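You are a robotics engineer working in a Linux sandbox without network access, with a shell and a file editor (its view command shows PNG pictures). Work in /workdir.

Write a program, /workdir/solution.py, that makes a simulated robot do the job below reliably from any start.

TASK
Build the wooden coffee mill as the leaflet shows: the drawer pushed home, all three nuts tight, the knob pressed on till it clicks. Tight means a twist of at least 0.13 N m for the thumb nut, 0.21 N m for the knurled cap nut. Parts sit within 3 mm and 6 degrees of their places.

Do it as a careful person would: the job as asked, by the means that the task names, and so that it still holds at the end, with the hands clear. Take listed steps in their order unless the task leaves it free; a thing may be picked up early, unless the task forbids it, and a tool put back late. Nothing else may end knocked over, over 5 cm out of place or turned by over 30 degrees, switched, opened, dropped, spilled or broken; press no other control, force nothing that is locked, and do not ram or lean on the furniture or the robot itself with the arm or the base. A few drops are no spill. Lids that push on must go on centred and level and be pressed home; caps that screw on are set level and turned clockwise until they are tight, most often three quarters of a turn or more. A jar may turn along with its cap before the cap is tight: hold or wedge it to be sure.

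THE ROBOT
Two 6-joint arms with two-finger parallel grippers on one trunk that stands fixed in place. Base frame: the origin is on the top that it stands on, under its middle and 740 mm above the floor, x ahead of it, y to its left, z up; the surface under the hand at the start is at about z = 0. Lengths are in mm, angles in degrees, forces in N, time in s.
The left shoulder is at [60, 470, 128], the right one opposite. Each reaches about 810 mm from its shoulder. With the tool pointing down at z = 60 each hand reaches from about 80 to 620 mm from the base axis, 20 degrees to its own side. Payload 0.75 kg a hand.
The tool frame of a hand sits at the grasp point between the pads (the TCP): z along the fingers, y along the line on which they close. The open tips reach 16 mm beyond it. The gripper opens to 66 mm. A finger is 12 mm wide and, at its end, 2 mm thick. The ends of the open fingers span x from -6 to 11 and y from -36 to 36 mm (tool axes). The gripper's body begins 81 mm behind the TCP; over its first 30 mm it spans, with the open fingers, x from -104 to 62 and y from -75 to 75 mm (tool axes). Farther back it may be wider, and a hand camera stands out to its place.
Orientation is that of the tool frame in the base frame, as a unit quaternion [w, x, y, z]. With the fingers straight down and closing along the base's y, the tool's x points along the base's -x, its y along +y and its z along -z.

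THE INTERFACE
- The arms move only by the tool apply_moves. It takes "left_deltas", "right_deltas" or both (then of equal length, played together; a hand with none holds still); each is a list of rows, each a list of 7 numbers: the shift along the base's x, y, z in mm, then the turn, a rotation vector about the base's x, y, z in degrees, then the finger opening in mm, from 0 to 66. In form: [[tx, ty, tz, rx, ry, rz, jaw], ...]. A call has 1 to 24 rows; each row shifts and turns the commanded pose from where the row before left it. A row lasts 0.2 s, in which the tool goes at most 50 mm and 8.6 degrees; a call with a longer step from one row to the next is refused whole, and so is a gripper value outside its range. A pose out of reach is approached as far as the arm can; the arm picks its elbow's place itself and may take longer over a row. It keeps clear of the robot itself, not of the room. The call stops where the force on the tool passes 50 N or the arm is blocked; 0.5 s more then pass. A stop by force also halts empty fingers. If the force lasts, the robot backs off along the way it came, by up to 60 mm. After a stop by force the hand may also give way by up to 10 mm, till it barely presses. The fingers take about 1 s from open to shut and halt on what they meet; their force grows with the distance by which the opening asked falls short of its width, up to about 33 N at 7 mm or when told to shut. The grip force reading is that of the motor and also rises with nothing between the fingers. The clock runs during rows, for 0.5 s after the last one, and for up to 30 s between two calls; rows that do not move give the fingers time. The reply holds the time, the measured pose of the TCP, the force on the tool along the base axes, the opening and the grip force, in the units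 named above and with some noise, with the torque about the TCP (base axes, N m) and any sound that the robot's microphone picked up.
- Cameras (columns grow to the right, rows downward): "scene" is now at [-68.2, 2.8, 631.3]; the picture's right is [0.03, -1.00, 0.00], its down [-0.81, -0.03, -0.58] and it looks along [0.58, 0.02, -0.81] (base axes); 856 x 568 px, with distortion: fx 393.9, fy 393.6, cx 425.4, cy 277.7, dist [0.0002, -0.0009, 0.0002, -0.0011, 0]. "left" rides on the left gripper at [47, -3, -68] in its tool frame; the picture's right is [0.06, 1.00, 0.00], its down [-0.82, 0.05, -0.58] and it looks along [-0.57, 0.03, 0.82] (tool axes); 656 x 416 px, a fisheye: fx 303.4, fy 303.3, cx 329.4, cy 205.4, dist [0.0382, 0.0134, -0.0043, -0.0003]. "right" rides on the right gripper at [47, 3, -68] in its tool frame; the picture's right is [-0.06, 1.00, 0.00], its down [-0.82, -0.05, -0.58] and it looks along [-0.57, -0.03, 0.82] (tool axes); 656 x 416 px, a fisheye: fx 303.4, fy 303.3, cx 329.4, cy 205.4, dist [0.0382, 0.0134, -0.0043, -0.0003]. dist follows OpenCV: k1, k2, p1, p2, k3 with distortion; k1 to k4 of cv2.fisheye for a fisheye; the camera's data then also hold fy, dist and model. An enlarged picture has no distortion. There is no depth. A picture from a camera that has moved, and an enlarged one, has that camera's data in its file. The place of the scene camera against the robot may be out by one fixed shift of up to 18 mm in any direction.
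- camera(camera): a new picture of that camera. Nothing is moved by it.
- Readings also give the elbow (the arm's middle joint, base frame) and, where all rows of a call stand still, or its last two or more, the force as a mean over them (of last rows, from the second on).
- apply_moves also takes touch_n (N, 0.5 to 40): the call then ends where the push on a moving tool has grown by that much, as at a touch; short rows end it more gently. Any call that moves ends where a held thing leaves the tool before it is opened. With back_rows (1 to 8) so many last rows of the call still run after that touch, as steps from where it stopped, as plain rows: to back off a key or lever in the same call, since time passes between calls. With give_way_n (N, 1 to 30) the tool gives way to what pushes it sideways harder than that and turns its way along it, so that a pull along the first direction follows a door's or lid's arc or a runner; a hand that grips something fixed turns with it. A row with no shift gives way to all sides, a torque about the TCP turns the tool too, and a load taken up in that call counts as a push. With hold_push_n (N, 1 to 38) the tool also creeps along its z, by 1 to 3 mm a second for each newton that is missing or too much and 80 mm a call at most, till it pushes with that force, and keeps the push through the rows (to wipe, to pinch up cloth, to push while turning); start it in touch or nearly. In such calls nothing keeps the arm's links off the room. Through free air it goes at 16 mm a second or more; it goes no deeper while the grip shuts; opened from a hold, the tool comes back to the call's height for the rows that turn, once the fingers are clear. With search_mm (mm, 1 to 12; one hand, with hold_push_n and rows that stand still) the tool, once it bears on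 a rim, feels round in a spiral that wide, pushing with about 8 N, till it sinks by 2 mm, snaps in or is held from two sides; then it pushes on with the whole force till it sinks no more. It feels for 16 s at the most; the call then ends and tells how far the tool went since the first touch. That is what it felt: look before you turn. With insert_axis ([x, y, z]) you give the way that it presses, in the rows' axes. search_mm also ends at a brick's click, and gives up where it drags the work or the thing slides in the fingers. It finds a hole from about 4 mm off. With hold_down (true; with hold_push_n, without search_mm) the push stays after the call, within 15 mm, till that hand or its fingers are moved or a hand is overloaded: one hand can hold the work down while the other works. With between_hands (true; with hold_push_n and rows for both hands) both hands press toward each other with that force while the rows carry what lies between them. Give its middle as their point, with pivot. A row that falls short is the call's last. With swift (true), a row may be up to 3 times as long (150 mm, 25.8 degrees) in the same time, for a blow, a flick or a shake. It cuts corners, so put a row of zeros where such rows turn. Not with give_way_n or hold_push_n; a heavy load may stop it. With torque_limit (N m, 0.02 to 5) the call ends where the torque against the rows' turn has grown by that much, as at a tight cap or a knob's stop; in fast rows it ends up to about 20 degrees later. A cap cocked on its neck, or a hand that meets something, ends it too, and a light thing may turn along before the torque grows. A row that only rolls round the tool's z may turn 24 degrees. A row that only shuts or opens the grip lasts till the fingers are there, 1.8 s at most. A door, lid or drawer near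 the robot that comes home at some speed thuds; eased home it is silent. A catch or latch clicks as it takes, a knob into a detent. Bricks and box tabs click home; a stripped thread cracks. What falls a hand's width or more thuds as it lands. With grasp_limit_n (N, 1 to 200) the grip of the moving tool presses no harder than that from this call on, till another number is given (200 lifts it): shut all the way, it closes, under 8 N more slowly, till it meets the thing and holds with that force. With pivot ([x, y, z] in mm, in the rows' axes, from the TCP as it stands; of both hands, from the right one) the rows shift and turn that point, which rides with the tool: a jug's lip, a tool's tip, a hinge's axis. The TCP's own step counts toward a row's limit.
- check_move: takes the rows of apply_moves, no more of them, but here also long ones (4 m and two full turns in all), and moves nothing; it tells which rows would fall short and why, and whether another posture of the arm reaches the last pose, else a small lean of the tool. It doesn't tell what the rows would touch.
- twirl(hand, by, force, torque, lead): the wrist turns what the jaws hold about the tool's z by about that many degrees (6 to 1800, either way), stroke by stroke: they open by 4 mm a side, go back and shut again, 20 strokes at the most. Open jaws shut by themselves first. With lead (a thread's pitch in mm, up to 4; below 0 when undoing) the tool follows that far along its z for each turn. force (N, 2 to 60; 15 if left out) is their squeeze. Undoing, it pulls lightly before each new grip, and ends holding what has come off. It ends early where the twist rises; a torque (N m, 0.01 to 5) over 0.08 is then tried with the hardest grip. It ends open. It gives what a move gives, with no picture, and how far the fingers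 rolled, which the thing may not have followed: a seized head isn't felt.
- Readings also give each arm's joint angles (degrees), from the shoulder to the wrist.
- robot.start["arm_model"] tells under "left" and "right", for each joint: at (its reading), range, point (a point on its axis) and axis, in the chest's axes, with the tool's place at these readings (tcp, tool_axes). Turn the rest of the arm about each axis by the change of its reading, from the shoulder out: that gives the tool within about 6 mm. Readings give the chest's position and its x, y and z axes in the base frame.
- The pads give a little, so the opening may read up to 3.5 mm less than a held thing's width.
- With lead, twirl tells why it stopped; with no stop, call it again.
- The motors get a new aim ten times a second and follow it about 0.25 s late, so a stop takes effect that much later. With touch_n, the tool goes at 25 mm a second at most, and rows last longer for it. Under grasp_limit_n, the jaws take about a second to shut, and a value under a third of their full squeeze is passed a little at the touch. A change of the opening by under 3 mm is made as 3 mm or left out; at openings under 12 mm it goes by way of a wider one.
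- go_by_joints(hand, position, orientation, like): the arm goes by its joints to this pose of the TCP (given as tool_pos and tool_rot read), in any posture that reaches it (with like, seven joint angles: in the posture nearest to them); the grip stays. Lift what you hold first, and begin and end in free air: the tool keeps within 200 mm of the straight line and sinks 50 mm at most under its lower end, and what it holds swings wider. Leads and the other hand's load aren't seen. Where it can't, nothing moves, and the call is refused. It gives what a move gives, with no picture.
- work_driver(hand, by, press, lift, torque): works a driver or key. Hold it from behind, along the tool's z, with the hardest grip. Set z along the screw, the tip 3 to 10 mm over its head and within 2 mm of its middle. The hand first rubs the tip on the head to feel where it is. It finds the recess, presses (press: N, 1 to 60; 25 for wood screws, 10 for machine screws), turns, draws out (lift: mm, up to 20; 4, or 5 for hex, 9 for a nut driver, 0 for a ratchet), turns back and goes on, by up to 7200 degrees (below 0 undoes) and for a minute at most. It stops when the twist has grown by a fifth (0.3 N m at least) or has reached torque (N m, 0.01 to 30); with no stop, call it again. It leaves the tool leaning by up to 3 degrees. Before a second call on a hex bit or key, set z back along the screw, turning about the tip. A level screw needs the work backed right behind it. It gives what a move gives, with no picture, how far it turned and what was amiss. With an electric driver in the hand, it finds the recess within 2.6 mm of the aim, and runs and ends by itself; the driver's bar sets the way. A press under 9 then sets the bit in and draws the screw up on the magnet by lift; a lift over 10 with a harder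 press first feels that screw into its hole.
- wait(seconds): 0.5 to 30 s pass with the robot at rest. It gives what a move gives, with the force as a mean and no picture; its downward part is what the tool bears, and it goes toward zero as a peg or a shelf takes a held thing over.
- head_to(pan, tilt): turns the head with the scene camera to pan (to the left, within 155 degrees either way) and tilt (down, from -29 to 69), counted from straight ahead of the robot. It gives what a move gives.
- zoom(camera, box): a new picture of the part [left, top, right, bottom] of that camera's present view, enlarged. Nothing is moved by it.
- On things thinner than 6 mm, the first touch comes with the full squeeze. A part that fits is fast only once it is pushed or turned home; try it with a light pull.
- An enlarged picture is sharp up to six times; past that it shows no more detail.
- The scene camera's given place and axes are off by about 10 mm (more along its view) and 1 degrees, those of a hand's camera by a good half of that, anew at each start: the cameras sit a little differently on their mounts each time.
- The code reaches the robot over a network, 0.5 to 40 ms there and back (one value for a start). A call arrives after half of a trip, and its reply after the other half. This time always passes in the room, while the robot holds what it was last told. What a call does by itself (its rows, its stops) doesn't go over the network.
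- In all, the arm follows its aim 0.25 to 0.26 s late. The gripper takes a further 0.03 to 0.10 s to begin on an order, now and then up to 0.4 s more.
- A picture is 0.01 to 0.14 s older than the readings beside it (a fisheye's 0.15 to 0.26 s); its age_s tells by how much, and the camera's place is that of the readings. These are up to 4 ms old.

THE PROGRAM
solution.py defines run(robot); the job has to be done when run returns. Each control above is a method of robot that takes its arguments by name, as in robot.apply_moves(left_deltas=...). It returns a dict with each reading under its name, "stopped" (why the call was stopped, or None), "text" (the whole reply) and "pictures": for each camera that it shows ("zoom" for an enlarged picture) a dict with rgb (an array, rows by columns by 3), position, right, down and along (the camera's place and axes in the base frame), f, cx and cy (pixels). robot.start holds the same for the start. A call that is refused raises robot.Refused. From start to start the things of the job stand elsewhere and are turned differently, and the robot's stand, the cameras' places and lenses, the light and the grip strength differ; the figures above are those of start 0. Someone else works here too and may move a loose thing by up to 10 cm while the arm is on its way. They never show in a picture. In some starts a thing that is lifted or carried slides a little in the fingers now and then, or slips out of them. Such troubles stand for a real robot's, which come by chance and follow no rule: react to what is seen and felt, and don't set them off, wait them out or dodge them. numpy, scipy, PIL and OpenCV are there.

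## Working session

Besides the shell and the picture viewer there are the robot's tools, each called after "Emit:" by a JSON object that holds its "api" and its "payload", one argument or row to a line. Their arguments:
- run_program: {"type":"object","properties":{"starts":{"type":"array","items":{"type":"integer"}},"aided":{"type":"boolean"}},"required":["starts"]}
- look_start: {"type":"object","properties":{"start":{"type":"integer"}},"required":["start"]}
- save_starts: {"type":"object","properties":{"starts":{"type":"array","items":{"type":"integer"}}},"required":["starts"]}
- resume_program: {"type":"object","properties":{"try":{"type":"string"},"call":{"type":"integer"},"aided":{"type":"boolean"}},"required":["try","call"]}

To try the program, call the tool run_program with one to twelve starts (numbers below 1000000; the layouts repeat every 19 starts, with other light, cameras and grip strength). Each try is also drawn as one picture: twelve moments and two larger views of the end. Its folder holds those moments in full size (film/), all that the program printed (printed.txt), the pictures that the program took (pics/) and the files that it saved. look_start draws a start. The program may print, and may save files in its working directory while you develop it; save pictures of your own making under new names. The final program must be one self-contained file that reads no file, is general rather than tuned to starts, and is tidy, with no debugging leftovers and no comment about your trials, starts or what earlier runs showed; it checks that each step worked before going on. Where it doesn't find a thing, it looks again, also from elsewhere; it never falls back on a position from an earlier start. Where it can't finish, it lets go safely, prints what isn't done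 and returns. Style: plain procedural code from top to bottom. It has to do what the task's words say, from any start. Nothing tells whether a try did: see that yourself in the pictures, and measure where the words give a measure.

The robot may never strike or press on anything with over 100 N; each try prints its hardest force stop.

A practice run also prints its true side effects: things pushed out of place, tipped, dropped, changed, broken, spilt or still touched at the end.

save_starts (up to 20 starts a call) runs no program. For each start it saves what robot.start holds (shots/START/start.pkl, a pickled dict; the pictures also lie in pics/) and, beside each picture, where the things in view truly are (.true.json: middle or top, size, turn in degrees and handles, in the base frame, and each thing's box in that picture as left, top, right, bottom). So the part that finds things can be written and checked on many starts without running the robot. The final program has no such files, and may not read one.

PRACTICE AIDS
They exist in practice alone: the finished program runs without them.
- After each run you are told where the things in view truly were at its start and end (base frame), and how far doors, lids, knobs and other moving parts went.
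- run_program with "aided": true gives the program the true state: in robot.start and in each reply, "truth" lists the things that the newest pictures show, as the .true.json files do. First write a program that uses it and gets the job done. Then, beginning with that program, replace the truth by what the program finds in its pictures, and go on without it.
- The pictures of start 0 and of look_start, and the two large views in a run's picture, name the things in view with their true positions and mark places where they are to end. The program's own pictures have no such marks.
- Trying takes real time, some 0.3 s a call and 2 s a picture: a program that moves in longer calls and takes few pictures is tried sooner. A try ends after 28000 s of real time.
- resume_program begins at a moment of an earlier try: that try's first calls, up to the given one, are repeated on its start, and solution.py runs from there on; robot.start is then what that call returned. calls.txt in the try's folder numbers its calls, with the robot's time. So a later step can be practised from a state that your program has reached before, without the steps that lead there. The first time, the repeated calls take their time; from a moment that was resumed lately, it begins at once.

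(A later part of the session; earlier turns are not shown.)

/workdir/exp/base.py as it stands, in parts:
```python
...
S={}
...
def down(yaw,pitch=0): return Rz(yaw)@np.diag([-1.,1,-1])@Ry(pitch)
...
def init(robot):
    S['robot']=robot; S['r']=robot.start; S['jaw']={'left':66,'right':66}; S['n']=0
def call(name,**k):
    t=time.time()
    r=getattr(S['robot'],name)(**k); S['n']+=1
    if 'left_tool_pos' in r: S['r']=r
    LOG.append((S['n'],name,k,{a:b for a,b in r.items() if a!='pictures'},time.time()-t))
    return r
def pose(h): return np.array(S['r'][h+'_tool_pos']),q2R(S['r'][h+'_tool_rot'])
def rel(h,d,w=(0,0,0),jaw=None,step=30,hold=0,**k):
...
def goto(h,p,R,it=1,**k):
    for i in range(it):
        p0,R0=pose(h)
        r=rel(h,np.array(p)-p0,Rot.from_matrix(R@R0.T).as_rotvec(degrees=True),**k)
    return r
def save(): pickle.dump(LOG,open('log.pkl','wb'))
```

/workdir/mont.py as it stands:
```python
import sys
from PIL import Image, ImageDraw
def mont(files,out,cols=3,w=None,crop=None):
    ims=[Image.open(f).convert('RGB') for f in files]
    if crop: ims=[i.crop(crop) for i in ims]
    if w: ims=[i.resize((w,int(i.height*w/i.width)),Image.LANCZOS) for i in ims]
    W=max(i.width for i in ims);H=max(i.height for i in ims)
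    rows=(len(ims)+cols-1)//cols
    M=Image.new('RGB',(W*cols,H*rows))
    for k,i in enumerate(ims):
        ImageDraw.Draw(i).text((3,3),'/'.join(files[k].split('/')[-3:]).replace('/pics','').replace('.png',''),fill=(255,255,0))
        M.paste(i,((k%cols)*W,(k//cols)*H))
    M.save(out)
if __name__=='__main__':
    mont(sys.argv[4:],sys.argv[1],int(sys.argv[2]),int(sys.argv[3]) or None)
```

```bash
cd /workdir; head -72 runs/003_start0/printed.txt | awk 'NR<=48 || NR%2==0' | cut -c1-130; python3 mont.py m.png 4 480 runs/003_start0/pics/*zoom.png
```

```text
[1 0 0] [345.3, -73.5, 245.7] [54.3, 31.0, 0.0, 41.4, -0.1, 108.5, 54.0] [3.8, 7.0, 4.8]
[1 0 0] [345.2, -73.5, 245.9] [54.3, 31.0, 0.0, 41.4, -0.1, 108.5, 53.9] [-8.3, -11.6, -8.7]
[1 0 0] [345.1, -73.3, 247.7] [54.3, 31.0, 0.0, 41.0, -0.1, 108.7, 53.9] [-8.7, -10.0, -6.9]
[1 0 0] [346.8, -72.8, 247.8] [54.2, 31.4, 0.0, 40.2, -0.1, 108.9, 53.8] [-11.6, -14.7, -9.7]
[1 0 0] [348.1, -73.0, 247.4] [54.1, 31.7, 0.0, 39.7, -0.1, 109.2, 53.7] [-11.4, -15.4, -10.1]
[1 0 0] [348.4, -72.8, 248.2] [54.1, 31.8, 0.0, 39.4, -0.1, 109.4, 53.6] [-11.1, -15.3, -9.2]
[-1  0  0] [348.4, -72.8, 248.3] [54.1, 31.8, 0.0, 39.4, -0.1, 109.4, 53.6] [-2.1, -1.3, 0.4]
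[-1  0  0] [348.4, -72.8, 247.9] [54.1, 31.8, 0.0, 39.5, -0.1, 109.4, 53.7] [5.6, 6.9, 7.0]
[-1  0  0] [348.2, -73.0, 245.8] [54.1, 31.9, 0.0, 39.9, -0.1, 109.3, 53.7] [7.9, 10.3, 7.5]
[-1  0  0] [347.9, -73.4, 244.3] [54.1, 31.9, 0.0, 40.2, -0.1, 109.2, 53.7] [9.1, 13.5, 8.1]
[-1  0  0] [347.8, -73.2, 239.7] [54.1, 31.9, 0.0, 41.0, -0.1, 108.7, 53.8] [10.9, 15.9, 8.1]
[-1  0  0] [347.7, -73.1, 239.7] [54.1, 31.9, 0.0, 41.0, -0.1, 108.7, 53.9] [10.8, 14.3, 6.7]
[-1  0  0] [345.9, -73.2, 238.1] [54.2, 31.8, 0.0, 41.5, -0.1, 108.6, 54.0] [13.8, 20.1, 9.1]
[-1  0  0] [345.5, -73.7, 238.2] [54.2, 31.5, 0.0, 42.0, -0.1, 108.4, 54.0] [14.1, 19.0, 9.1]
[-1  0  0] [345.1, -73.8, 238.0] [54.3, 31.4, 0.0, 42.2, -0.1, 108.3, 54.0] [14.4, 19.4, 9.3]
[-1  0  0] [343.5, -72.5, 238.0] [54.5, 31.3, 0.0, 42.4, -0.1, 108.2, 54.2] [14.2, 19.9, 9.8]
[-1  0  0] [343.0, -72.8, 237.9] [54.6, 31.2, 0.0, 42.6, -0.1, 108.1, 54.3] [13.6, 18.4, 9.2]
[-1  0  0] [342.5, -72.5, 238.2] [54.6, 31.2, 0.0, 42.6, -0.1, 108.1, 54.3] [11.1, 16.0, 5.9]
[1 0 0] [342.1, -72.6, 238.4] [54.6, 31.1, 0.0, 42.6, -0.1, 108.2, 54.3] [-0.6, -2.4, -6.2]
[1 0 0] [342.1, -72.6, 238.5] [54.6, 31.1, 0.0, 42.6, -0.1, 108.2, 54.3] [-1.9, -2.1, -7.5]
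[1 0 0] [342.1, -72.6, 238.5] [54.6, 31.1, 0.0, 42.6, -0.1, 108.2, 54.3] [-1.6, -2.4, -4.7]
[1 0 0] [342.1, -72.6, 238.5] [54.6, 31.1, 0.0, 42.6, -0.1, 108.2, 54.3] [0.4, 0.2, -3.2]
[1 0 0] [343.1, -72.9, 239.7] [54.6, 31.1, 0.0, 42.4, -0.1, 108.2, 54.2] [-3.9, -5.4, -6.0]
[1 0 0] [343.7, -72.9, 241.5] [54.5, 31.1, 0.0, 42.0, -0.1, 108.4, 54.1] [-5.1, -6.7, -7.7]
[0 1 0] [343.8, -72.6, 246.2] [54.5, 31.1, 0.0, 41.1, -0.1, 108.7, 54.1] [-9.5, -13.0, -10.0]
[0 1 0] [343.8, -72.6, 246.3] [54.5, 31.1, 0.0, 41.1, -0.1, 108.8, 54.1] [-8.4, -11.2, -8.0]
[0 1 0] [344.5, -71.9, 248.4] [54.5, 31.3, 0.0, 40.3, -0.1, 109.1, 54.1] [-11.4, -15.4, -9.6]
[0 1 0] [344.7, -71.7, 248.3] [54.5, 31.5, 0.0, 40.1, -0.1, 109.2, 54.1] [-11.3, -16.2, -9.7]
[0 1 0] [345.2, -70.8, 247.9] [54.5, 31.9, 0.0, 39.4, -0.1, 109.5, 54.1] [-11.8, -15.9, -8.8]
[0 1 0] [345.5, -70.4, 247.7] [54.5, 32.1, 0.0, 39.1, -0.1, 109.5, 54.2] [-10.5, -16.4, -9.6]
[ 0 -1  0] [345.3, -70.5, 248.5] [54.5, 32.1, 0.0, 38.9, -0.1, 109.7, 54.2] [-11.7, -16.2, -11.0]
[ 0 -1  0] [345.3, -70.4, 248.6] [54.5, 32.1, 0.0, 38.9, -0.1, 109.7, 54.2] [2.5, 3.3, 4.0]
[ 0 -1  0] [345.2, -70.6, 244.7] [54.5, 32.1, 0.0, 39.6, -0.1, 109.5, 54.2] [9.1, 10.8, 8.1]
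[ 0 -1  0] [345.2, -70.7, 244.6] [54.5, 32.1, 0.0, 39.7, -0.1, 109.5, 54.2] [8.5, 11.1, 7.5]
[ 0 -1  0] [345.3, -71.1, 242.1] [54.5, 32.1, 0.0, 40.2, -0.1, 109.2, 54.2] [11.3, 15.5, 8.0]
[ 0 -1  0] [345.2, -71.0, 238.1] [54.5, 32.1, 0.0, 40.9, -0.1, 108.8, 54.2] [13.1, 18.7, 8.9]
[ 0 -1  0] [344.8, -71.7, 237.5] [54.5, 31.9, 0.0, 41.5, -0.1, 108.6, 54.1] [13.6, 18.8, 8.2]
[ 0 -1  0] [344.4, -72.6, 238.2] [54.4, 31.6, 0.0, 41.9, -0.1, 108.5, 54.1] [13.8, 19.9, 9.5]
[ 0 -1  0] [344.2, -73.5, 238.1] [54.4, 31.2, 0.0, 42.5, -0.1, 108.2, 54.0] [12.5, 18.6, 8.6]
[ 0 -1  0] [344.8, -75.4, 238.1] [54.2, 30.8, 0.0, 43.2, -0.1, 108.0, 53.9] [13.9, 18.2, 9.4]
[ 0 -1  0] [344.4, -76.6, 238.9] [54.2, 30.6, 0.0, 43.5, -0.1, 107.9, 53.8] [13.7, 18.6, 8.4]
[ 0 -1  0] [344.2, -76.8, 238.4] [54.2, 30.5, 0.0, 43.8, -0.1, 107.7, 53.8] [13.7, 19.3, 8.9]
[0 1 0] [344.2, -76.8, 238.4] [54.2, 30.5, 0.0, 43.8, -0.1, 107.7, 53.8] [12.9, 18.6, 8.7]
[0 1 0] [344.5, -76.7, 241.3] [54.2, 30.4, 0.0, 43.3, -0.1, 108.0, 53.8] [-3.4, -5.1, -8.1]
[0 1 0] [344.5, -76.3, 244.0] [54.2, 30.4, 0.0, 42.7, -0.1, 108.2, 53.8] [-6.8, -8.9, -7.3]
[0 1 0] [344.5, -76.3, 244.1] [54.2, 30.4, 0.0, 42.6, -0.1, 108.2, 53.8] [-6.5, -9.2, -9.1]
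[0 1 0] [344.8, -75.8, 248.3] [54.2, 30.4, 0.0, 41.8, -0.1, 108.5, 53.8] [-10.3, -14.6, -9.2]
[0 1 0] [344.8, -75.8, 248.4] [54.2, 30.4, 0.0, 41.8, -0.1, 108.5, 53.8] [-9.6, -14.8, -8.4]
[0 0 1] [345.3, -75.7, 250.3] [54.2, 30.7, 0.0, 40.9, -0.1, 109.1, 53.9] [-9.6, -15.3, -9.6]
[0 0 1] [344.8, -76.1, 252.7] [54.2, 30.7, 0.0, 40.4, -0.1, 109.5, 53.9] [-11.0, -15.4, -10.3]
[0 0 1] [345.4, -75.7, 254.8] [54.2, 31.3, 0.0, 39.1, -0.1, 110.3, 53.9] [-11.2, -15.5, -9.8]
[ 0  0 -1] [345.9, -74.7, 254.7] [54.2, 31.3, 0.0, 39.0, -0.1, 110.1, 53.9] [3.0, 4.6, 5.1]
[ 0  0 -1] [346.0, -74.7, 250.8] [54.2, 31.3, 0.0, 39.8, -0.1, 109.7, 53.9] [5.6, 7.0, 7.0]
[ 0  0 -1] [346.0, -74.3, 245.8] [54.2, 31.3, 0.0, 40.7, -0.1, 109.1, 53.9] [6.7, 9.0, 6.4]
[ 0  0 -1] [346.5, -73.7, 239.9] [54.2, 31.4, 0.0, 41.9, -0.1, 108.2, 53.9] [9.9, 15.3, 8.7]
[ 0  0 -1] [346.8, -73.4, 238.9] [54.2, 31.4, 0.0, 42.1, -0.1, 108.0, 53.9] [9.8, 14.3, 7.6]
[ 0  0 -1] [346.8, -73.6, 234.5] [54.2, 31.4, 0.0, 43.0, -0.1, 107.5, 53.9] [12.6, 18.3, 8.7]
[0 0 1] [346.7, -73.6, 235.2] [54.2, 31.4, 0.0, 42.9, -0.1, 107.7, 53.9] [-1.5, -3.4, -7.5]
[0 0 1] [345.7, -73.4, 239.8] [54.3, 31.3, 0.0, 42.0, -0.1, 108.2, 54.0] [-4.9, -7.3, -6.6]
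[0 0 1] [345.5, -73.7, 241.3] [54.3, 31.3, 0.0, 41.7, -0.1, 108.5, 54.0] [-3.8, -6.7, -7.4]
```

View /workdir/m.png

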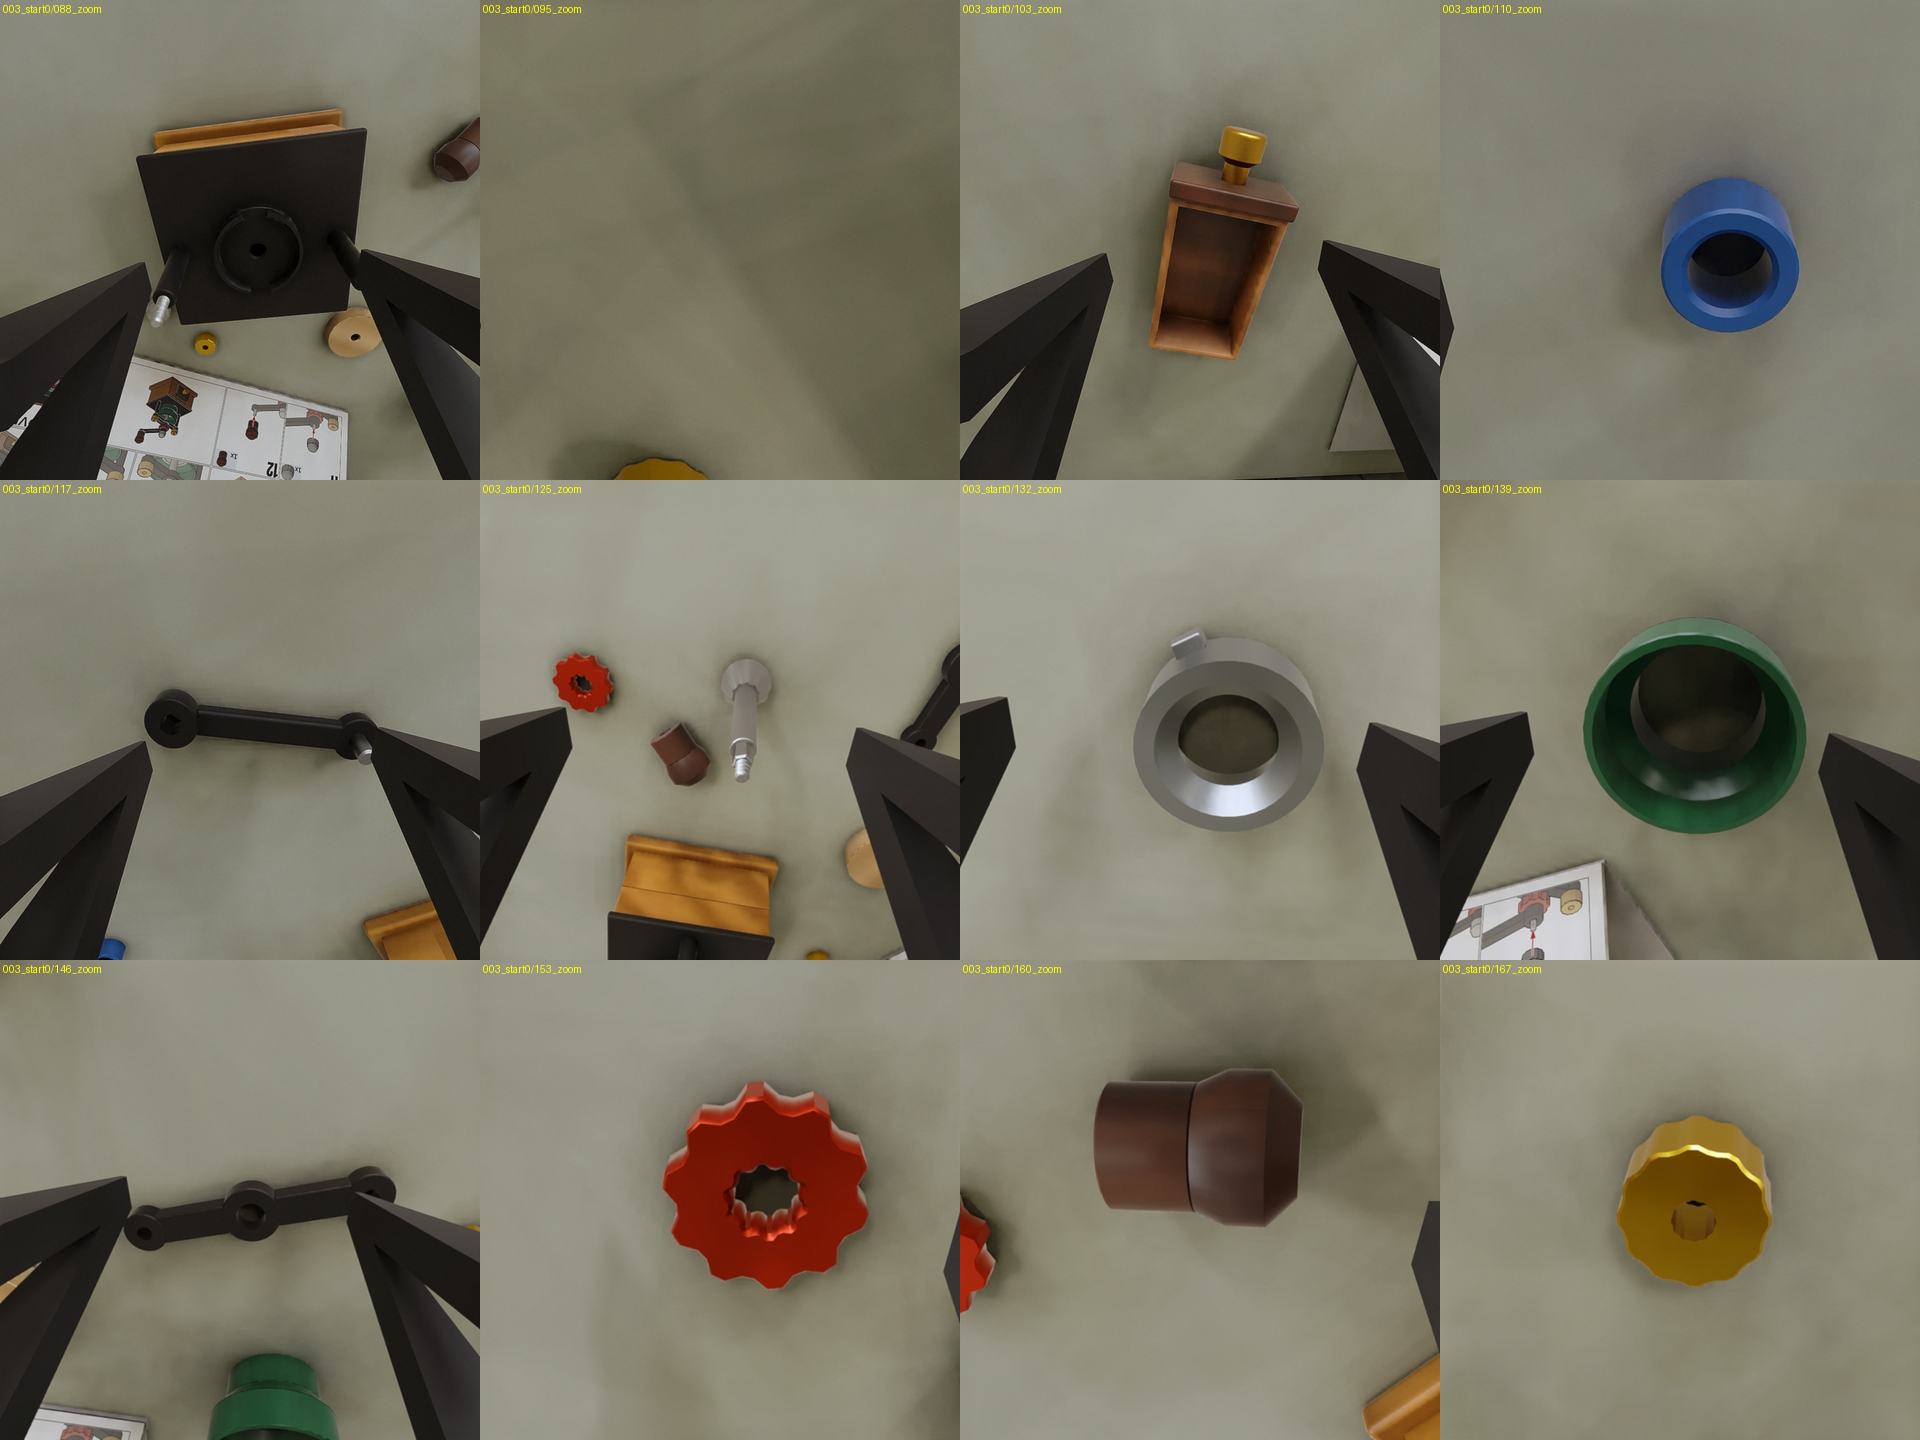

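```bash
cd /workdir; ls runs/003_start0; cat > kin.py <<'E'
import numpy as np,pickle
from scipy.spatial.transform import Rotation as Rot
np.set_printoptions(precision=2,suppress=True,linewidth=200)
J=[0,1,3,4,5,6]
def q2R(q): return Rot.from_quat([q[1],q[2],q[3],q[0]]).as_matrix()
class Arm:
    def __init__(s,st,h):
        m=st['arm_model'][h]; s.q0=np.array(m['at'])[J]; s.pt=np.array(m['point'])[J]+[0,0,128]; s.ax=np.array(m['axis'])[J]; s.ax/=np.linalg.norm(s.ax,axis=1)[:,None]
        s.p0=np.array(m['tcp'])+[0,0,128]; s.R0=Rot.from_matrix(np.array(m['tool_axes']).T).as_matrix()
    def fk(s,q):
        R=np.eye(3);t=np.zeros(3);A=[];P=[]
        for i in range(6):
            A.append(R@s.ax[i]);P.append(R@s.pt[i]+t)
            r=Rot.from_rotvec(s.ax[i]*np.radians(q[i]-s.q0[i])).as_matrix()
            t=t+R@(s.pt[i]-r@s.pt[i]);R=R@r
        p=R@s.p0+t
        Jm=np.array([np.r_[np.cross(a,p-x),a] for a,x in zip(A,P)]).T
        return p,R@s.R0,Jm
    def ik(s,p,R,q):
        q=np.array(q,float)
        for i in range(20):
            a,B,Jm=s.fk(q); e=np.r_[p-a,Rot.from_matrix(R@B.T).as_rotvec()]
            d=np.degrees(np.linalg.solve(Jm,e)); q+=d*min(1,15/np.abs(d).max()) if np.abs(d).max()>0 else 0
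            if np.abs(d).max()<1e-4:break
        return q
E
cat > an1.py <<'E'
from kin import *
import sys
st=pickle.load(open('shots/0/start.pkl','rb')); L=pickle.load(open('runs/003_start0/log.pkl','rb'))
for h in ['right','left']:
  a=Arm(st,h); p=np.array(st[h+'_tool_pos']);R=q2R(st[h+'_tool_rot']); q=a.q0
  for n,name,k,r,t in L:
    if h+'_deltas' in k:
        for row in k[h+'_deltas']:
            p=p+row[:3];R=Rot.from_rotvec(row[3:6],degrees=True).as_matrix()@R
        qm=np.array(r[h+'_joint angles'])[J]
        qc=a.ik(p,R,qm); pm,Rm,Jm=a.fk(qm)
        Jm=Jm.copy();Jm[:3]/=1000
        tau=Jm.T@np.r_[r[h+'_ft_force'],r[h+'_ft_torque']]
        if n<30 or n>72: print(n,'dq',(qc-q).round(1),'err',(qc-qm).round(1),'tau',tau.round(1),'fk',(pm-r[h+'_tool_pos']).round(1),'perr',(r[h+'_tool_pos']-p).round(1))
        q=qc
E
python3 an1.py | sed 's/  */ /g'
```

```text
calls.txt
film
film.png
log.pkl
pics
printed.txt
solution.py
1 dq [-0.1 0.2 -0.4 -0. 0.2 -0.1] err [-0.1 0.2 -0.5 0.1 0.4 -0.2] tau [ 0.5 -1.2 -2. 0.3 -1.3 -0. ] fk [ 0. -0.1 -0.2] perr [-0.2 0.2 -0.4]
2 dq [-0.1 0.2 -0.4 -0. 0.2 -0.1] err [-0.2 0.4 -0.9 0.1 0.5 -0.2] tau [-0. 2.3 3.7 0. 2.5 0. ] fk [ 0.1 -0.1 -0.4] perr [-1.3 0.2 -0.2]
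3 dq [-0.1 0.2 -0.4 -0. 0.2 -0.1] err [-0.3 0.6 -0.8 0.1 0.5 -0.2] tau [0.6 1.6 3.2 0.3 2.4 0. ] fk [ 0.2 -0.3 -0.2] perr [-2.4 0.4 1.6]
4 dq [-0.1 0.2 -0.4 -0. 0.2 -0.1] err [-0.3 0.5 -0.4 0.1 0.5 -0.2] tau [ 0.4 2.2 4.4 0.2 3.4 -0. ] fk [0.2 0. 0.2] perr [-1.7 0.9 1.7]
5 dq [-0.1 0.2 -0.4 -0. 0.2 -0.1] err [-0.3 0.4 -0.3 0.1 0.3 -0.2] tau [0.1 2.4 4.5 0.1 3.5 0. ] fk [-0.1 0.1 0.5] perr [-1.4 0.7 1.3]
6 dq [-0.1 0.2 -0.4 -0. 0.2 -0.1] err [-0.3 0.5 -0.4 0.1 0.3 -0.2] tau [ 0. 1.9 4.2 0.1 3.4 -0. ] fk [-0.4 -0. 0.4] perr [-2.1 0.9 2.1]
7 dq [ 0.1 -0.2 0.4 0. -0.2 0.1] err [-0.3 0.3 0. 0.1 0.1 -0.1] tau [ 0.5 -0.4 0.2 0.3 0.6 -0. ] fk [-0.4 -0. 0.3] perr [-1.1 0.9 2.2]
8 dq [ 0.1 -0.2 0.4 0. -0.2 0.1] err [-0.2 0.1 0.3 0.1 -0. -0.1] tau [-0.2 -2.1 -2.6 0. -1.4 -0. ] fk [-0.5 -0.2 0.2] perr [-0.1 0.9 1.8]
9 dq [ 0.1 -0.2 0.4 0. -0.2 0.1] err [-0.1 -0.3 0.3 0.1 -0.1 -0. ] tau [-0.1 -1.9 -3.2 0. -2.3 -0.1] fk [-0.4 -0.1 -0.5] perr [ 0.7 0.7 -0.3]
10 dq [ 0.1 -0.2 0.4 0. -0.2 0.1] err [ 0. -0.5 0.3 0.1 -0.2 0. ] tau [ 0.3 -1.8 -3.7 0.2 -2.9 -0.1] fk [-0.2 0.1 -0.5] perr [ 1.4 0.3 -1.8]
11 dq [ 0.1 -0.2 0.4 0. -0.2 0.1] err [ 0.1 -0.7 -0.1 0.1 0.2 0. ] tau [ 0.2 -1.5 -4.2 0.1 -3.5 0. ] fk [-0. 0.1 0.1] perr [ 2.3 0.5 -6.4]
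12 dq [ 0.1 -0.2 0.4 0. -0.2 0.1] err [ 0.2 -0.9 0.3 0.1 0. 0. ] tau [-0.2 -1.3 -3.9 -0.1 -3.6 -0. ] fk [0.1 0. 0.1] perr [ 3.2 0.6 -6.4]
13 dq [ 0.1 -0.2 0.4 0. -0.1 0.1] err [ 0.2 -1. 0.1 0.1 -0. 0. ] tau [ 0.3 -1.5 -5. 0. -4.5 0. ] fk [ 0.7 -0.1 0.1] perr [ 2.4 0.5 -8. ]
14 dq [ 0.1 -0.2 0.3 0. -0.1 0.1] err [ 0.3 -0.9 -0. 0.1 0. 0.1] tau [-0.2 -1.5 -5. -0.2 -4.3 0. ] fk [ 0.6 -0.3 0.1] perr [ 3. 0. -7.9]
15 dq [ 0.1 -0.2 0.3 0. -0.1 0.1] err [ 0.3 -1. 0.1 0.1 0. 0.2] tau [-0.2 -1.6 -5.1 -0.1 -4.5 -0. ] fk [0.2 0.1 0.1] perr [ 3.6 -0.1 -8.1]
16 dq [ 0.1 -0.2 0.3 0. -0.1 0.1] err [ 0.2 -1.1 0.2 0.1 -0. 0.1] tau [ 0. -1.8 -5.3 -0.1 -4.5 -0. ] fk [ 0.2 -0.4 0. ] perr [ 3. 1.2 -8.1]
17 dq [ 0.1 -0.2 0.3 0. -0.1 0.1] err [ 0.2 -1.2 0.4 0.1 -0.1 0.1] tau [-0.2 -1.7 -4.9 -0.2 -4.2 0. ] fk [-0.1 0.2 -0. ] perr [ 3.5 0.9 -8.2]
18 dq [ 0.1 -0.2 0.3 0. -0.1 0.1] err [ 0.3 -1.4 0.7 0.1 -0.2 0.2] tau [ 0.1 -0.7 -3.9 0. -3.8 0. ] fk [ 0.4 -0.1 -0.3] perr [ 4. 1.2 -7.9]
19 dq [-0.1 0.2 -0.3 -0. 0.1 -0.1] err [ 0.2 -1.1 0.4 0.1 -0.2 0.1] tau [-0.5 2.4 1.7 -0.2 0.1 0. ] fk [ 0.5 -0.4 0.3] perr [ 2.6 1.1 -7.7]
20 dq [-0.1 0.2 -0.3 -0. 0.1 -0.1] err [ 0.1 -0.9 0. 0.1 -0. 0. ] tau [ 0.1 3. 2.1 -0. 0.2 0. ] fk [ 0.5 -0.4 0.2] perr [ 1.6 1.1 -7.6]
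21 dq [-0.1 0.2 -0.3 -0. 0.1 -0.1] err [ 0. -0.7 -0.3 0.1 0.1 -0.1] tau [-0.1 1.8 1.5 -0.1 0.4 0.1] fk [ 0.5 -0.4 0.2] perr [ 0.6 1.1 -7.6]
22 dq [-0.1 0.2 -0.3 -0. 0.1 -0.1] err [-0.1 -0.5 -0.6 0.1 0.2 -0.2] tau [-0.1 1.5 0.8 -0.1 -0.2 0. ] fk [ 0.5 -0.4 0.2] perr [-0.4 1.1 -7.6]
23 dq [-0.1 0.2 -0.3 -0. 0.1 -0.1] err [-0.2 -0.3 -0.8 0.1 0.4 -0.2] tau [ 0. 1.9 2.2 -0.1 1. 0. ] fk [-0.3 0.2 0. ] perr [-0.4 0.8 -6.4]
24 dq [-0.1 0.2 -0.4 -0. 0.1 -0.1] err [-0.2 -0.1 -0.7 0.1 0.3 -0.2] tau [ 0.1 2.5 2.8 -0. 1.3 0.1] fk [-0.1 -0.2 0.2] perr [-0.8 0.8 -4.6]
25 dq [ 0.1 0.3 -0.5 0. 0.2 0.1] err [-0.1 0.2 -0.3 0.1 0.3 -0.1] tau [ 0.1 2.7 4.3 -0.1 2.9 0. ] fk [ 0.2 0. -0.1] perr [-0.7 0.1 0.1]
26 dq [ 0.1 0.3 -0.5 0. 0.2 0.1] err [-0. 0.5 -0.9 0.1 0.4 -0. ] tau [ 0.2 2. 3.5 0. 2.5 -0. ] fk [-0. -0.2 -0.1] perr [-0.7 -0.9 0.2]
27 dq [ 0.1 0.3 -0.5 0. 0.2 0.1] err [ 0. 0.6 -0.6 0.1 0.3 0. ] tau [ 0.1 2.1 4.4 -0. 3.5 0.1] fk [-0.2 -0.2 0. ] perr [ 0. -1.2 2.3]
28 dq [ 0.1 0.3 -0.5 0. 0.2 0.1] err [ 0.1 0.7 -0.9 0.1 0.4 0.1] tau [-0.1 2.1 4.5 -0.1 3.6 0. ] fk [-0.2 -0.1 -0.6] perr [ 0.2 -2. 2.2]
29 dq [ 0.1 0.3 -0.5 0. 0.2 0.1] err [ 0.2 0.6 -0.7 0.1 0.3 0.2] tau [ 0.1 1.6 4.2 -0. 3.6 0. ] fk [-0.1 -0.1 -0.2] perr [ 0.7 -2.1 1.8]
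73 dq [-0. 0. -0. -0. 0. -0.] err [ 0. -0.3 -0.3 0.1 0.2 -0.1] tau [-0.1 2.7 2.9 -0.1 1.3 -0. ] fk [-0.1 0.3 0.5] perr [ 1. 0. -4.6]
74 dq [ -0.5 -10.7 25.5 0.3 -16.2 -24.2] err [ 0.3 -0.7 0.4 -0.5 -0.7 -0. ] tau [ 0.1 -0.3 -4.2 0. -3.2 0. ] fk [ 0.1 -0.4 -0.1] perr [ 0.7 -0.4 -3.3]
75 dq [ 0.3 -0.3 1.2 -0.8 -1.3 0.1] err [ 0.6 -0.9 0.5 -0.7 -0.8 0.3] tau [ 0. -0.7 -4.3 0.2 -3.1 0. ] fk [ 0. -0.4 -0.1] perr [ 1.8 -0.9 -4.2]
76 dq [ 0.2 -0.2 0.1 -0.2 -0.1 0.3] err [ 0.4 -0.9 0.4 -0.5 -0.6 0.3] tau [-0. -0.5 -4.4 0.1 -3.3 -0. ] fk [-0.3 0.1 -0.3] perr [ 1.5 -0.8 -5.1]
79 dq [-0. 0. -0.6 -0. 0.6 -0. ] err [ 0.4 -0.8 -0.2 -0.5 -0.3 0.3] tau [-0.3 1.5 -0.9 -0.1 -1.7 -0.1] fk [-0.2 -0.1 0.4] perr [ 0.9 -1.2 -7.9]
80 dq [-18.6 20.8 -35.5 2. 15.1 -84. ] err [ 0.4 -1.8 3.6 -1.2 -3.5 -0.3] tau [0.6 2.5 3.9 0.1 3.5 0.1] fk [-0. -0.2 -0.3] perr [-2.4 -1.9 1.4]
81 dq [ 0.8 -2.7 30.7 -2.5 -28.9 0.4] err [ 0.9 -0.9 1.3 -1.5 -2.4 0.9] tau [ 0.1 -1.5 -3.3 0.1 -2.1 0. ] fk [-0.3 -0. -0. ] perr [-0.6 -4.7 -1.9]
82 dq [ 0.5 -0.3 -0.1 -0.4 0.1 0.6] err [ 0.7 -1.3 0.9 -1.3 -2. 0.7] tau [ 0.1 -0.7 -3.5 0.1 -2.7 0. ] fk [-0. 0.2 0.2] perr [-2.2 -4.6 -7.5]
85 dq [ -0. 2.5 -29.4 -0. 27. -0.8] err [ 0.6 -2.2 4. -1.2 -3.3 -0. ] tau [-0.5 2.2 4. -0.1 3.8 -0. ] fk [ 0.3 -0. 0. ] perr [ 0.1 -1.7 -0.3]
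86 dq [-26.9 -26.7 44.9 -0.1 -15.8 63.6] err [ 0.6 -1.1 0.5 -0.8 -0.5 0.9] tau [ 0.1 -0. -4. 0.1 -2.8 -0. ] fk [-0.2 -0.1 -0.7] perr [ 2.1 -1.1 -4.9]
87 dq [ -0.5 1.7 15.2 1. -18.2 0.4] err [ 0.4 0.7 -0.2 -0.8 -0.5 1.2] tau [-0.1 -1. -2.2 -0.1 -0.9 -0.1] fk [ 0.2 -0.2 0.3] perr [-2.7 -1. 4.1]
88 dq [-0.1 1.9 -1. 0. -0.1 0.1] err [ 0.3 1.1 -1.2 -0.9 -0.4 1. ] tau [-0.1 1. 3.8 -0. 2.3 -0. ] fk [-0.7 -0. -0.5] perr [-6.5 -0.7 2.9]
91 dq [ -0. -3.4 -13.8 0. 17.2 -0.2] err [ 0.3 -0.7 -0.5 -0.8 -0.1 0.7] tau [ 0.4 2.2 1.2 0.1 -0.4 0. ] fk [-0.2 0.2 0.1] perr [-1.4 0. -8.3]
92 dq [ 13.3 -25.4 28.6 -0.4 -4.2 13.2] err [ 0.9 0.1 0.7 -1. -0.8 1.3] tau [-0.3 -0.1 -2.7 -0.1 -1.5 -0. ] fk [-0.2 -0.1 0. ] perr [ 0.6 -1.3 3.8]
93 dq [ 0.3 11.2 20.2 -0.2 -30.3 0.8] err [ 0.8 2.2 0.1 -0.9 -1.6 1.1] tau [ 0.1 -1.4 -1.6 0.1 -0.1 -0. ] fk [-0.1 -0.3 0.1] perr [-1.1 -1.9 11.9]
94 dq [-0.3 1.8 -0.3 0.4 -0.7 -1. ] err [ 0.5 2. -0.3 -0.5 -0.9 0.6] tau [ 0.3 -1.2 -0.9 0.1 0.3 -0. ] fk [0.2 0.1 0. ] perr [-1.8 -2.1 9.3]
97 dq [ -0. -11.3 -18.2 0.2 29.5 -0.4] err [ 0.4 0.1 -0.7 -0.4 0.1 0.4] tau [ 0.2 1.6 1. 0.1 -0.6 0. ] fk [-0.1 -0.1 0. ] perr [-2. -1.8 -3. ]
98 dq [44. -7.2 4.5 -0. 1.8 44.1] err [-0. 1.4 -0.4 0.2 -0.7 -0. ] tau [-0.1 0.8 3.1 0. 1.4 0. ] fk [-0.4 -0. -0.2] perr [-1.3 -5.7 4.1]
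99 dq [ -0.3 10.2 18.1 1.1 -27.9 -0.5] err [-0.2 2.2 -0.1 0.6 -1.3 -0.7] tau [ 0. -0.7 -0.8 -0. 0.2 -0. ] fk [-0.1 -0.1 0.1] perr [-0.6 -2.7 9.9]
100 dq [-0.2 0.5 0.9 0.2 -0.9 -0.4] err [-0.3 2. -0.2 0.4 -1. -0.4] tau [ 0.3 -0.8 -0.9 0.1 0.2 -0.1] fk [-0.3 -0.3 -0.5] perr [-1. -1.9 9.1]
103 dq [-45.3 -22. -17.3 -1.2 39.4 -44.9] err [ 1. 0.5 0.3 -0.8 -1. 0.9] tau [ 0.1 0.4 1.8 0.2 0.3 -0. ] fk [-0.2 -0.3 -0.1] perr [-2.7 -1.7 3.5]
104 dq [-0.1 -0. 0. 0. -0. -0.1] err [-0.1 -0. -0. 0.1 -0. -0.1] tau [-0.1 -0.5 -1.1 0. -0.4 -0. ] fk [-0.1 -0.3 -0.2] perr [0.1 0.2 0. ]
105 dq [ 26.1 1.8 6.9 0.1 -9.4 -33.8] err [ 0.4 0.4 0.1 -0.5 -0.4 0.1] tau [-0.2 -0.7 0. -0. 0.6 0.1] fk [-0.3 0.2 -0.3] perr [0.2 1.5 3.7]
106 dq [ 0.4 0.9 4. -0.6 -4.8 0.3] err [ 0.6 0.6 0.3 -0.7 -0.5 0.4] tau [-0.3 -1. -0.8 -0.1 0.2 0. ] fk [-0.5 -0.5 -0. ] perr [1.5 2. 5.7]
107 dq [ 0.2 0.1 0.2 -0. -0.2 0.1] err [ 0.5 0.7 -0. -0.7 -0.2 0.4] tau [-0.4 -0.9 -1. -0.1 -0. 0. ] fk [-0.2 0.1 -0.4] perr [0.1 1.5 5. ]
110 dq [-0. -0.6 -3.8 0. 4.4 -0. ] err [ 0.5 0.1 -1. -0.7 0.3 0.4] tau [ 0.1 1.3 2. 0.1 0.6 -0. ] fk [-0. 0.1 0.3] perr [-1. 3.1 -4.8]
111 dq [ -0.7 -27.4 26.5 -0.3 0.3 29.6] err [-0.1 -0.3 0.8 0. -0.3 -0.1] tau [ 0. -0.3 -2.7 0.1 -1.7 -0. ] fk [-0.1 -0.3 -0.3] perr [ 1.1 -2.1 3.2]
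112 dq [ -1.1 10.4 21.9 1. -31.8 -1.1] err [-0.6 1.6 0.2 0.4 -1.2 -0.6] tau [-0. -0.8 -1.2 -0.1 -0.1 -0.1] fk [-0.5 0. -0.5] perr [-1.1 0.1 7.8]
113 dq [-0.4 1.5 -0.3 0.4 -0.8 -0.4] err [-0.3 1.5 -0.1 0.1 -0.6 -0.3] tau [ 0.3 -0.7 -0.7 0. 0.2 -0. ] fk [-0.2 0.1 -0.3] perr [-1.3 0.1 6.1]
116 dq [ 0. -11.5 -19.7 -0.1 31.3 0.2] err [-0.1 0. -0.7 -0. 0.3 0.1] tau [ 0.2 0.9 1. 0.1 -0.3 -0. ] fk [-0. -0.3 -0.2] perr [-1.3 1.3 -3.2]
117 dq [-27.6 50.9 -65. -0.3 13.2 -27.7] err [-0. 0.6 -1.5 -0.4 0.5 -0. ] tau [-0.1 1.5 4.1 -0.1 2.9 0. ] fk [-0.3 -0.2 0. ] perr [-3.5 0.4 -2.5]
118 dq [ -0. 0.6 16.4 -0.5 -17.2 -0. ] err [ 0.1 0.5 -0.5 -0.5 0.3 0.2] tau [-0.3 -1.6 -1.4 -0. -0.3 0. ] fk [ 0.1 -0.7 0.4] perr [-1.3 0.8 1.5]
119 dq [ 0.2 0.2 0.4 -0.1 -0. 0.2] err [ 0.3 0.5 -0.6 -0.5 0.6 0.5] tau [ 0.1 -1.1 -0.9 0.1 -0.3 0. ] fk [ 0.2 -0.2 -0.2] perr [-0.1 1.6 1.8]
122 dq [ -0. -0.7 -16.1 0. 16.8 -0.1] err [ 0.2 -0.4 -0.6 -0.5 0.2 0.2] tau [-0.2 1.7 2.9 -0. 1.7 0. ] fk [-0.1 -0.1 0.5] perr [-0.2 0.7 -7.2]
123 dq [ 13.2 -17.9 25.5 -0.5 -8. 43.2] err [ 0.3 -1.1 0.7 0.2 -0.3 0.6] tau [ 0. -0.1 -3.8 0. -2.8 -0. ] fk [0.1 0.1 0.4] perr [ 3.7 0.1 -4.9]
124 dq [ -0.3 5.3 20. 1.2 -25.9 0. ] err [-0.2 0.7 -0.1 0.6 -0.3 -0.4] tau [-0.3 -1.5 -1.4 -0.2 -0.1 -0. ] fk [-0.3 -0.2 -0.6] perr [-0.1 1.3 4.8]
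125 dq [-0.4 2.1 -1.2 0.5 0.2 -1.1] err [-0.4 0.8 -1.3 0.3 0.3 -0.3] tau [ 0.1 1. 3.2 -0.1 1.9 -0. ] fk [-0.3 0.1 -0.2] perr [-5. 2.2 -0.2]
128 dq [ 0. -6.9 -18.2 -0.1 25.1 0.3] err [-0.3 -0.7 -1.3 0.2 0.8 -0.1] tau [ 0.2 1.7 0.7 0.1 -0.6 -0. ] fk [-0. -0.3 -0.3] perr [ -2. -0. -11.5]
129 dq [ 29.7 2.6 -5.8 0.2 1.9 -29.9] err [ 0.1 0.4 -1.2 -0.1 0.6 -0.1] tau [0.6 0.7 3.2 0.3 2.1 0. ] fk [-0.5 -0. 0.2] perr [ 0. 2.6 -3.5]
130 dq [ 0.8 7.3 19.6 -0.9 -26.1 0.3] err [ 0.3 0.6 -0.3 -0.2 -0.1 0.2] tau [-0.1 -1.5 -1.3 -0. -0.1 -0. ] fk [-0.2 0.1 -0.6] perr [1.1 1.4 4.1]
131 dq [ 0.1 0.7 0.5 -0.1 -0.6 0.3] err [ 0.4 0.7 -0.3 -0.4 0.1 0.6] tau [-0.3 -1.6 -1.4 -0.1 -0.1 0. ] fk [-0.5 0.3 -0.4] perr [1.9 0.8 3.9]
134 dq [ -0. -7. -18.6 0. 25.6 -0.1] err [ 0.3 -0.7 -1.6 -0.4 1. 0.4] tau [-0.3 1.9 1. -0.1 -0.3 0. ] fk [-0.1 0.1 0.3] perr [ 0.4 1.8 -14.2]
135 dq [-10.6 6.4 -13. 1.3 5.3 -70.4] err [ 0.3 -0.3 -0.1 -0.8 -0.7 0.2] tau [0.3 1.1 4.1 0.1 2.8 0. ] fk [0.3 0.1 0. ] perr [-1.3 1.9 -3.4]
136 dq [ 0.7 3.7 21.1 -2. -24.9 0.8] err [ 0.6 -0. 0.4 -1.2 -1. 1.1] tau [-0. -1.7 -1.7 0.1 -0.4 0. ] fk [-0.1 0.2 0.2] perr [0.4 1.4 1.6]
137 dq [ 0.3 0.4 0.3 -0.4 -0.3 0.7] err [ 0.5 0.1 0.3 -1. -0.7 1.3] tau [-0.3 -1.5 -1.3 -0. -0.1 0. ] fk [ 0. -0.2 -0.1] perr [0.2 1.2 2. ]
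140 dq [ -0. -4.2 -18.2 0.1 22.4 -0.5] err [ 0.5 -1.8 -0.2 -1. -0.4 0.8] tau [-0.1 2.5 1.1 0. -0.7 -0. ] fk [-0.3 -0.2 -0.4] perr [ 0.8 0.7 -15.5]
141 dq [-32.5 -19.5 23.8 -1.2 -2.8 87.8] err [-0.3 -0.7 -0.3 0.2 0.5 0.2] tau [-0. -0.1 -2.6 -0.1 -1.9 -0. ] fk [ 0. -0.3 -0.5] perr [ 0.9 -1.6 -5.3]
142 dq [ -1.7 7.4 21.6 2.6 -30.2 -1.6] err [-0.3 0.8 -0. 0.2 -0.2 -0.3] tau [ 0.2 -1.4 -1.6 -0. -0.3 -0. ] fk [ 0.3 -0.4 0.4] perr [-1.1 -0.7 4.2]
143 dq [-0. 1.7 -0.4 0. -0.6 -0.4] err [-0.3 0.8 -0.4 0.2 0.4 -0.5] tau [ 0.2 -1.4 -1. 0. 0.1 -0. ] fk [0.1 0.2 0.2] perr [-0.9 -1.1 3.1]
```

```bash
cd /workdir; cat >> exp/base.py <<'E'
JI=[0,1,3,4,5,6]
class Arm:
    def __init__(s,st,h):
        m=st['arm_model'][h]; s.q0=np.array(m['at'])[JI]; s.pt=np.array(m['point'])[JI]+[0,0,128]; s.ax=np.array(m['axis'])[JI]; s.ax/=np.linalg.norm(s.ax,axis=1)[:,None]
        s.p0=np.array(m['tcp'])+[0,0,128]; s.R0=Rot.from_matrix(np.array(m['tool_axes']).T).as_matrix()
    def fk(s,q):
        R=np.eye(3);t=np.zeros(3);A=[];P=[]
        for i in range(6):
            A.append(R@s.ax[i]);P.append(R@s.pt[i]+t)
            r=Rot.from_rotvec(s.ax[i]*np.radians(q[i]-s.q0[i])).as_matrix()
            t=t+R@(s.pt[i]-r@s.pt[i]);R=R@r
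        p=R@s.p0+t
        Jm=np.array([np.r_[np.cross(a,p-x),a] for a,x in zip(A,P)]).T
        return p,R@s.R0,Jm
    def ik(s,p,R,q):
        q=np.array(q,float)
        for i in range(20):
            a,B,Jm=s.fk(q); e=np.r_[p-a,Rot.from_matrix(R@B.T).as_rotvec()]
            d=np.degrees(np.linalg.solve(Jm,e)); q+=d*min(1,15/(np.abs(d).max()+1e-9))
            if np.abs(d).max()<1e-4:break
        return q
def camof(h):
    p,R=pose(h); s=1 if h=='right' else -1
    A=np.array([[-0.06*s,1,0],[-0.82,-0.05*s,-0.58],[-0.57,-0.03*s,0.82]])@R.T
    return p+R@[47,3*s,-68],A
def zoomat(h,P,size):
    C,A=camof(h); x=A@(np.array(P)-C); dist=np.linalg.norm(x)
    rr=np.hypot(x[0],x[1]); th=np.arctan2(rr,x[2]); u=329.4+303.4*th*x[0]/rr; v=205.4+303.4*th*x[1]/rr
    w=max(50,303*size/dist+18)
    b=[int(max(0,u-w)),int(max(0,v-w)),int(min(656,u+w)),int(min(416,v+w))]
    r=call('zoom',camera=h,box=b); print(S['n'],'zoom',h,P,b,r['text'],r['pictures']['zoom']['rgb'].shape); return r
def lookfrom(h,P,yaw,dist,elev,size,pitch=None,safe=210):
    d=np.array([np.cos(np.radians(yaw))*np.cos(np.radians(elev)),np.sin(np.radians(yaw))*np.cos(np.radians(elev)),-np.sin(np.radians(elev))])
    if pitch is None: pitch=0
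    R=down(yaw,pitch); p=np.array(P)-d*dist-R@np.array([47,0,-68.])
    p0,R0=pose(h)
    print('look',P,p)
    goto(h,[p0[0],p0[1],max(p0[2],safe)],R0)
    goto(h,[p[0],p[1],max(p[2],safe)],R)
    goto(h,p,R); call('wait',seconds=0.5)
    return zoomat(h,P,size)
def scenezoom(P,w):
    p=S['scene']; d=np.array(P)-np.array(p['position'])
    u,v=p['cx']+p['f']*d@p['right']/(d@p['along']),p['cy']+p['f']*d@p['down']/(d@p['along'])
    r=call('zoom',camera='scene',box=[int(u-w),int(v-w*.66),int(u+w),int(v+w*.66)]); print(S['n'],'scene zoom',P); return r
E
cat > exp/e3.py <<'E'
def run(robot):
    init(robot)
    T={t['name']:t['centre'] for t in robot.start['truth']}
    h='right'
    goto(h,[230,-60,230],down(60))
    a=Arm(robot.start,h); q0=np.array(S['r'][h+'_joint angles'])[JI]; qc=q0.copy()
    seq=[0.4]*8+[-0.4]*16+[0.4]*16+[-0.2]*20+[0.2]*12+[-2,0,0,2,0,0,-1,1,-1,1,0,0]
    for s in seq:
        p0,R0,_=a.fk(qc); qc=qc+s*np.array([1,1,1,1,-1,1]); p1,R1,_=a.fk(qc)
        r=rel(h,p1-p0,Rot.from_matrix(R1@R0.T).as_rotvec(degrees=True),step=50)
        qm=np.array(r[h+'_joint angles'])[JI]
        print(s,((qm-q0)*[1,1,1,1,-1,1]).round(1),((qc-qm)*[1,1,1,1,-1,1]).round(1),r[h+'_ft_force'])
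    goto('right',[300,-400,250],down(0)); goto('left',[300,420,250],down(0))
    S['scene']=call('camera',camera='scene')['pictures']['scene']
    scenezoom(T['mill case'],80); scenezoom([240,80,30],70);scenezoom(T['mill hopper'],70);scenezoom(T['mill drawer'],70);scenezoom(T['mill crank'],70);scenezoom(T['bearing bridge'],70)
    C=T['mill case']
    lookfrom('right',C,114,260,30,110); zoomat('right',[382,-129,145],20)
    lookfrom('right',[362,-84,90],60,230,45,100,safe=220); zoomat('right',[362,-84,85],40)
    lookfrom('right',T['mill drawer'],-18,200,30,70)
    lookfrom('right',T['mill drawer'],60,180,35,70)
    lookfrom('right',T['mill crank'],167,170,35,60); zoomat('right',[167,-267,5],15);zoomat('right',[185,-189,12],15)
    lookfrom('right',T['mill crank'],167,140,80,60); zoomat('right',[167,-267,5],15)
    lookfrom('right',[436,-199,9],60,170,35,20)
    goto('right',[300,-400,250],down(0))
    lookfrom('left',T['burr shaft'],-50,170,25,65);zoomat('left',[281,112,95],22);zoomat('left',[281,112,12],22)
    lookfrom('left',T['mill hopper'],-30,210,25,50)
    lookfrom('left',T['bearing bridge'],17,150,50,70,pitch=0)
    lookfrom('left',T['ring burr'],-90,170,35,30)
    lookfrom('left',T['crank knob'],-24,160,35,25)
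    save()
E
cat exp/base.py exp/e3.py > solution.py
```

```text
(no output)
```

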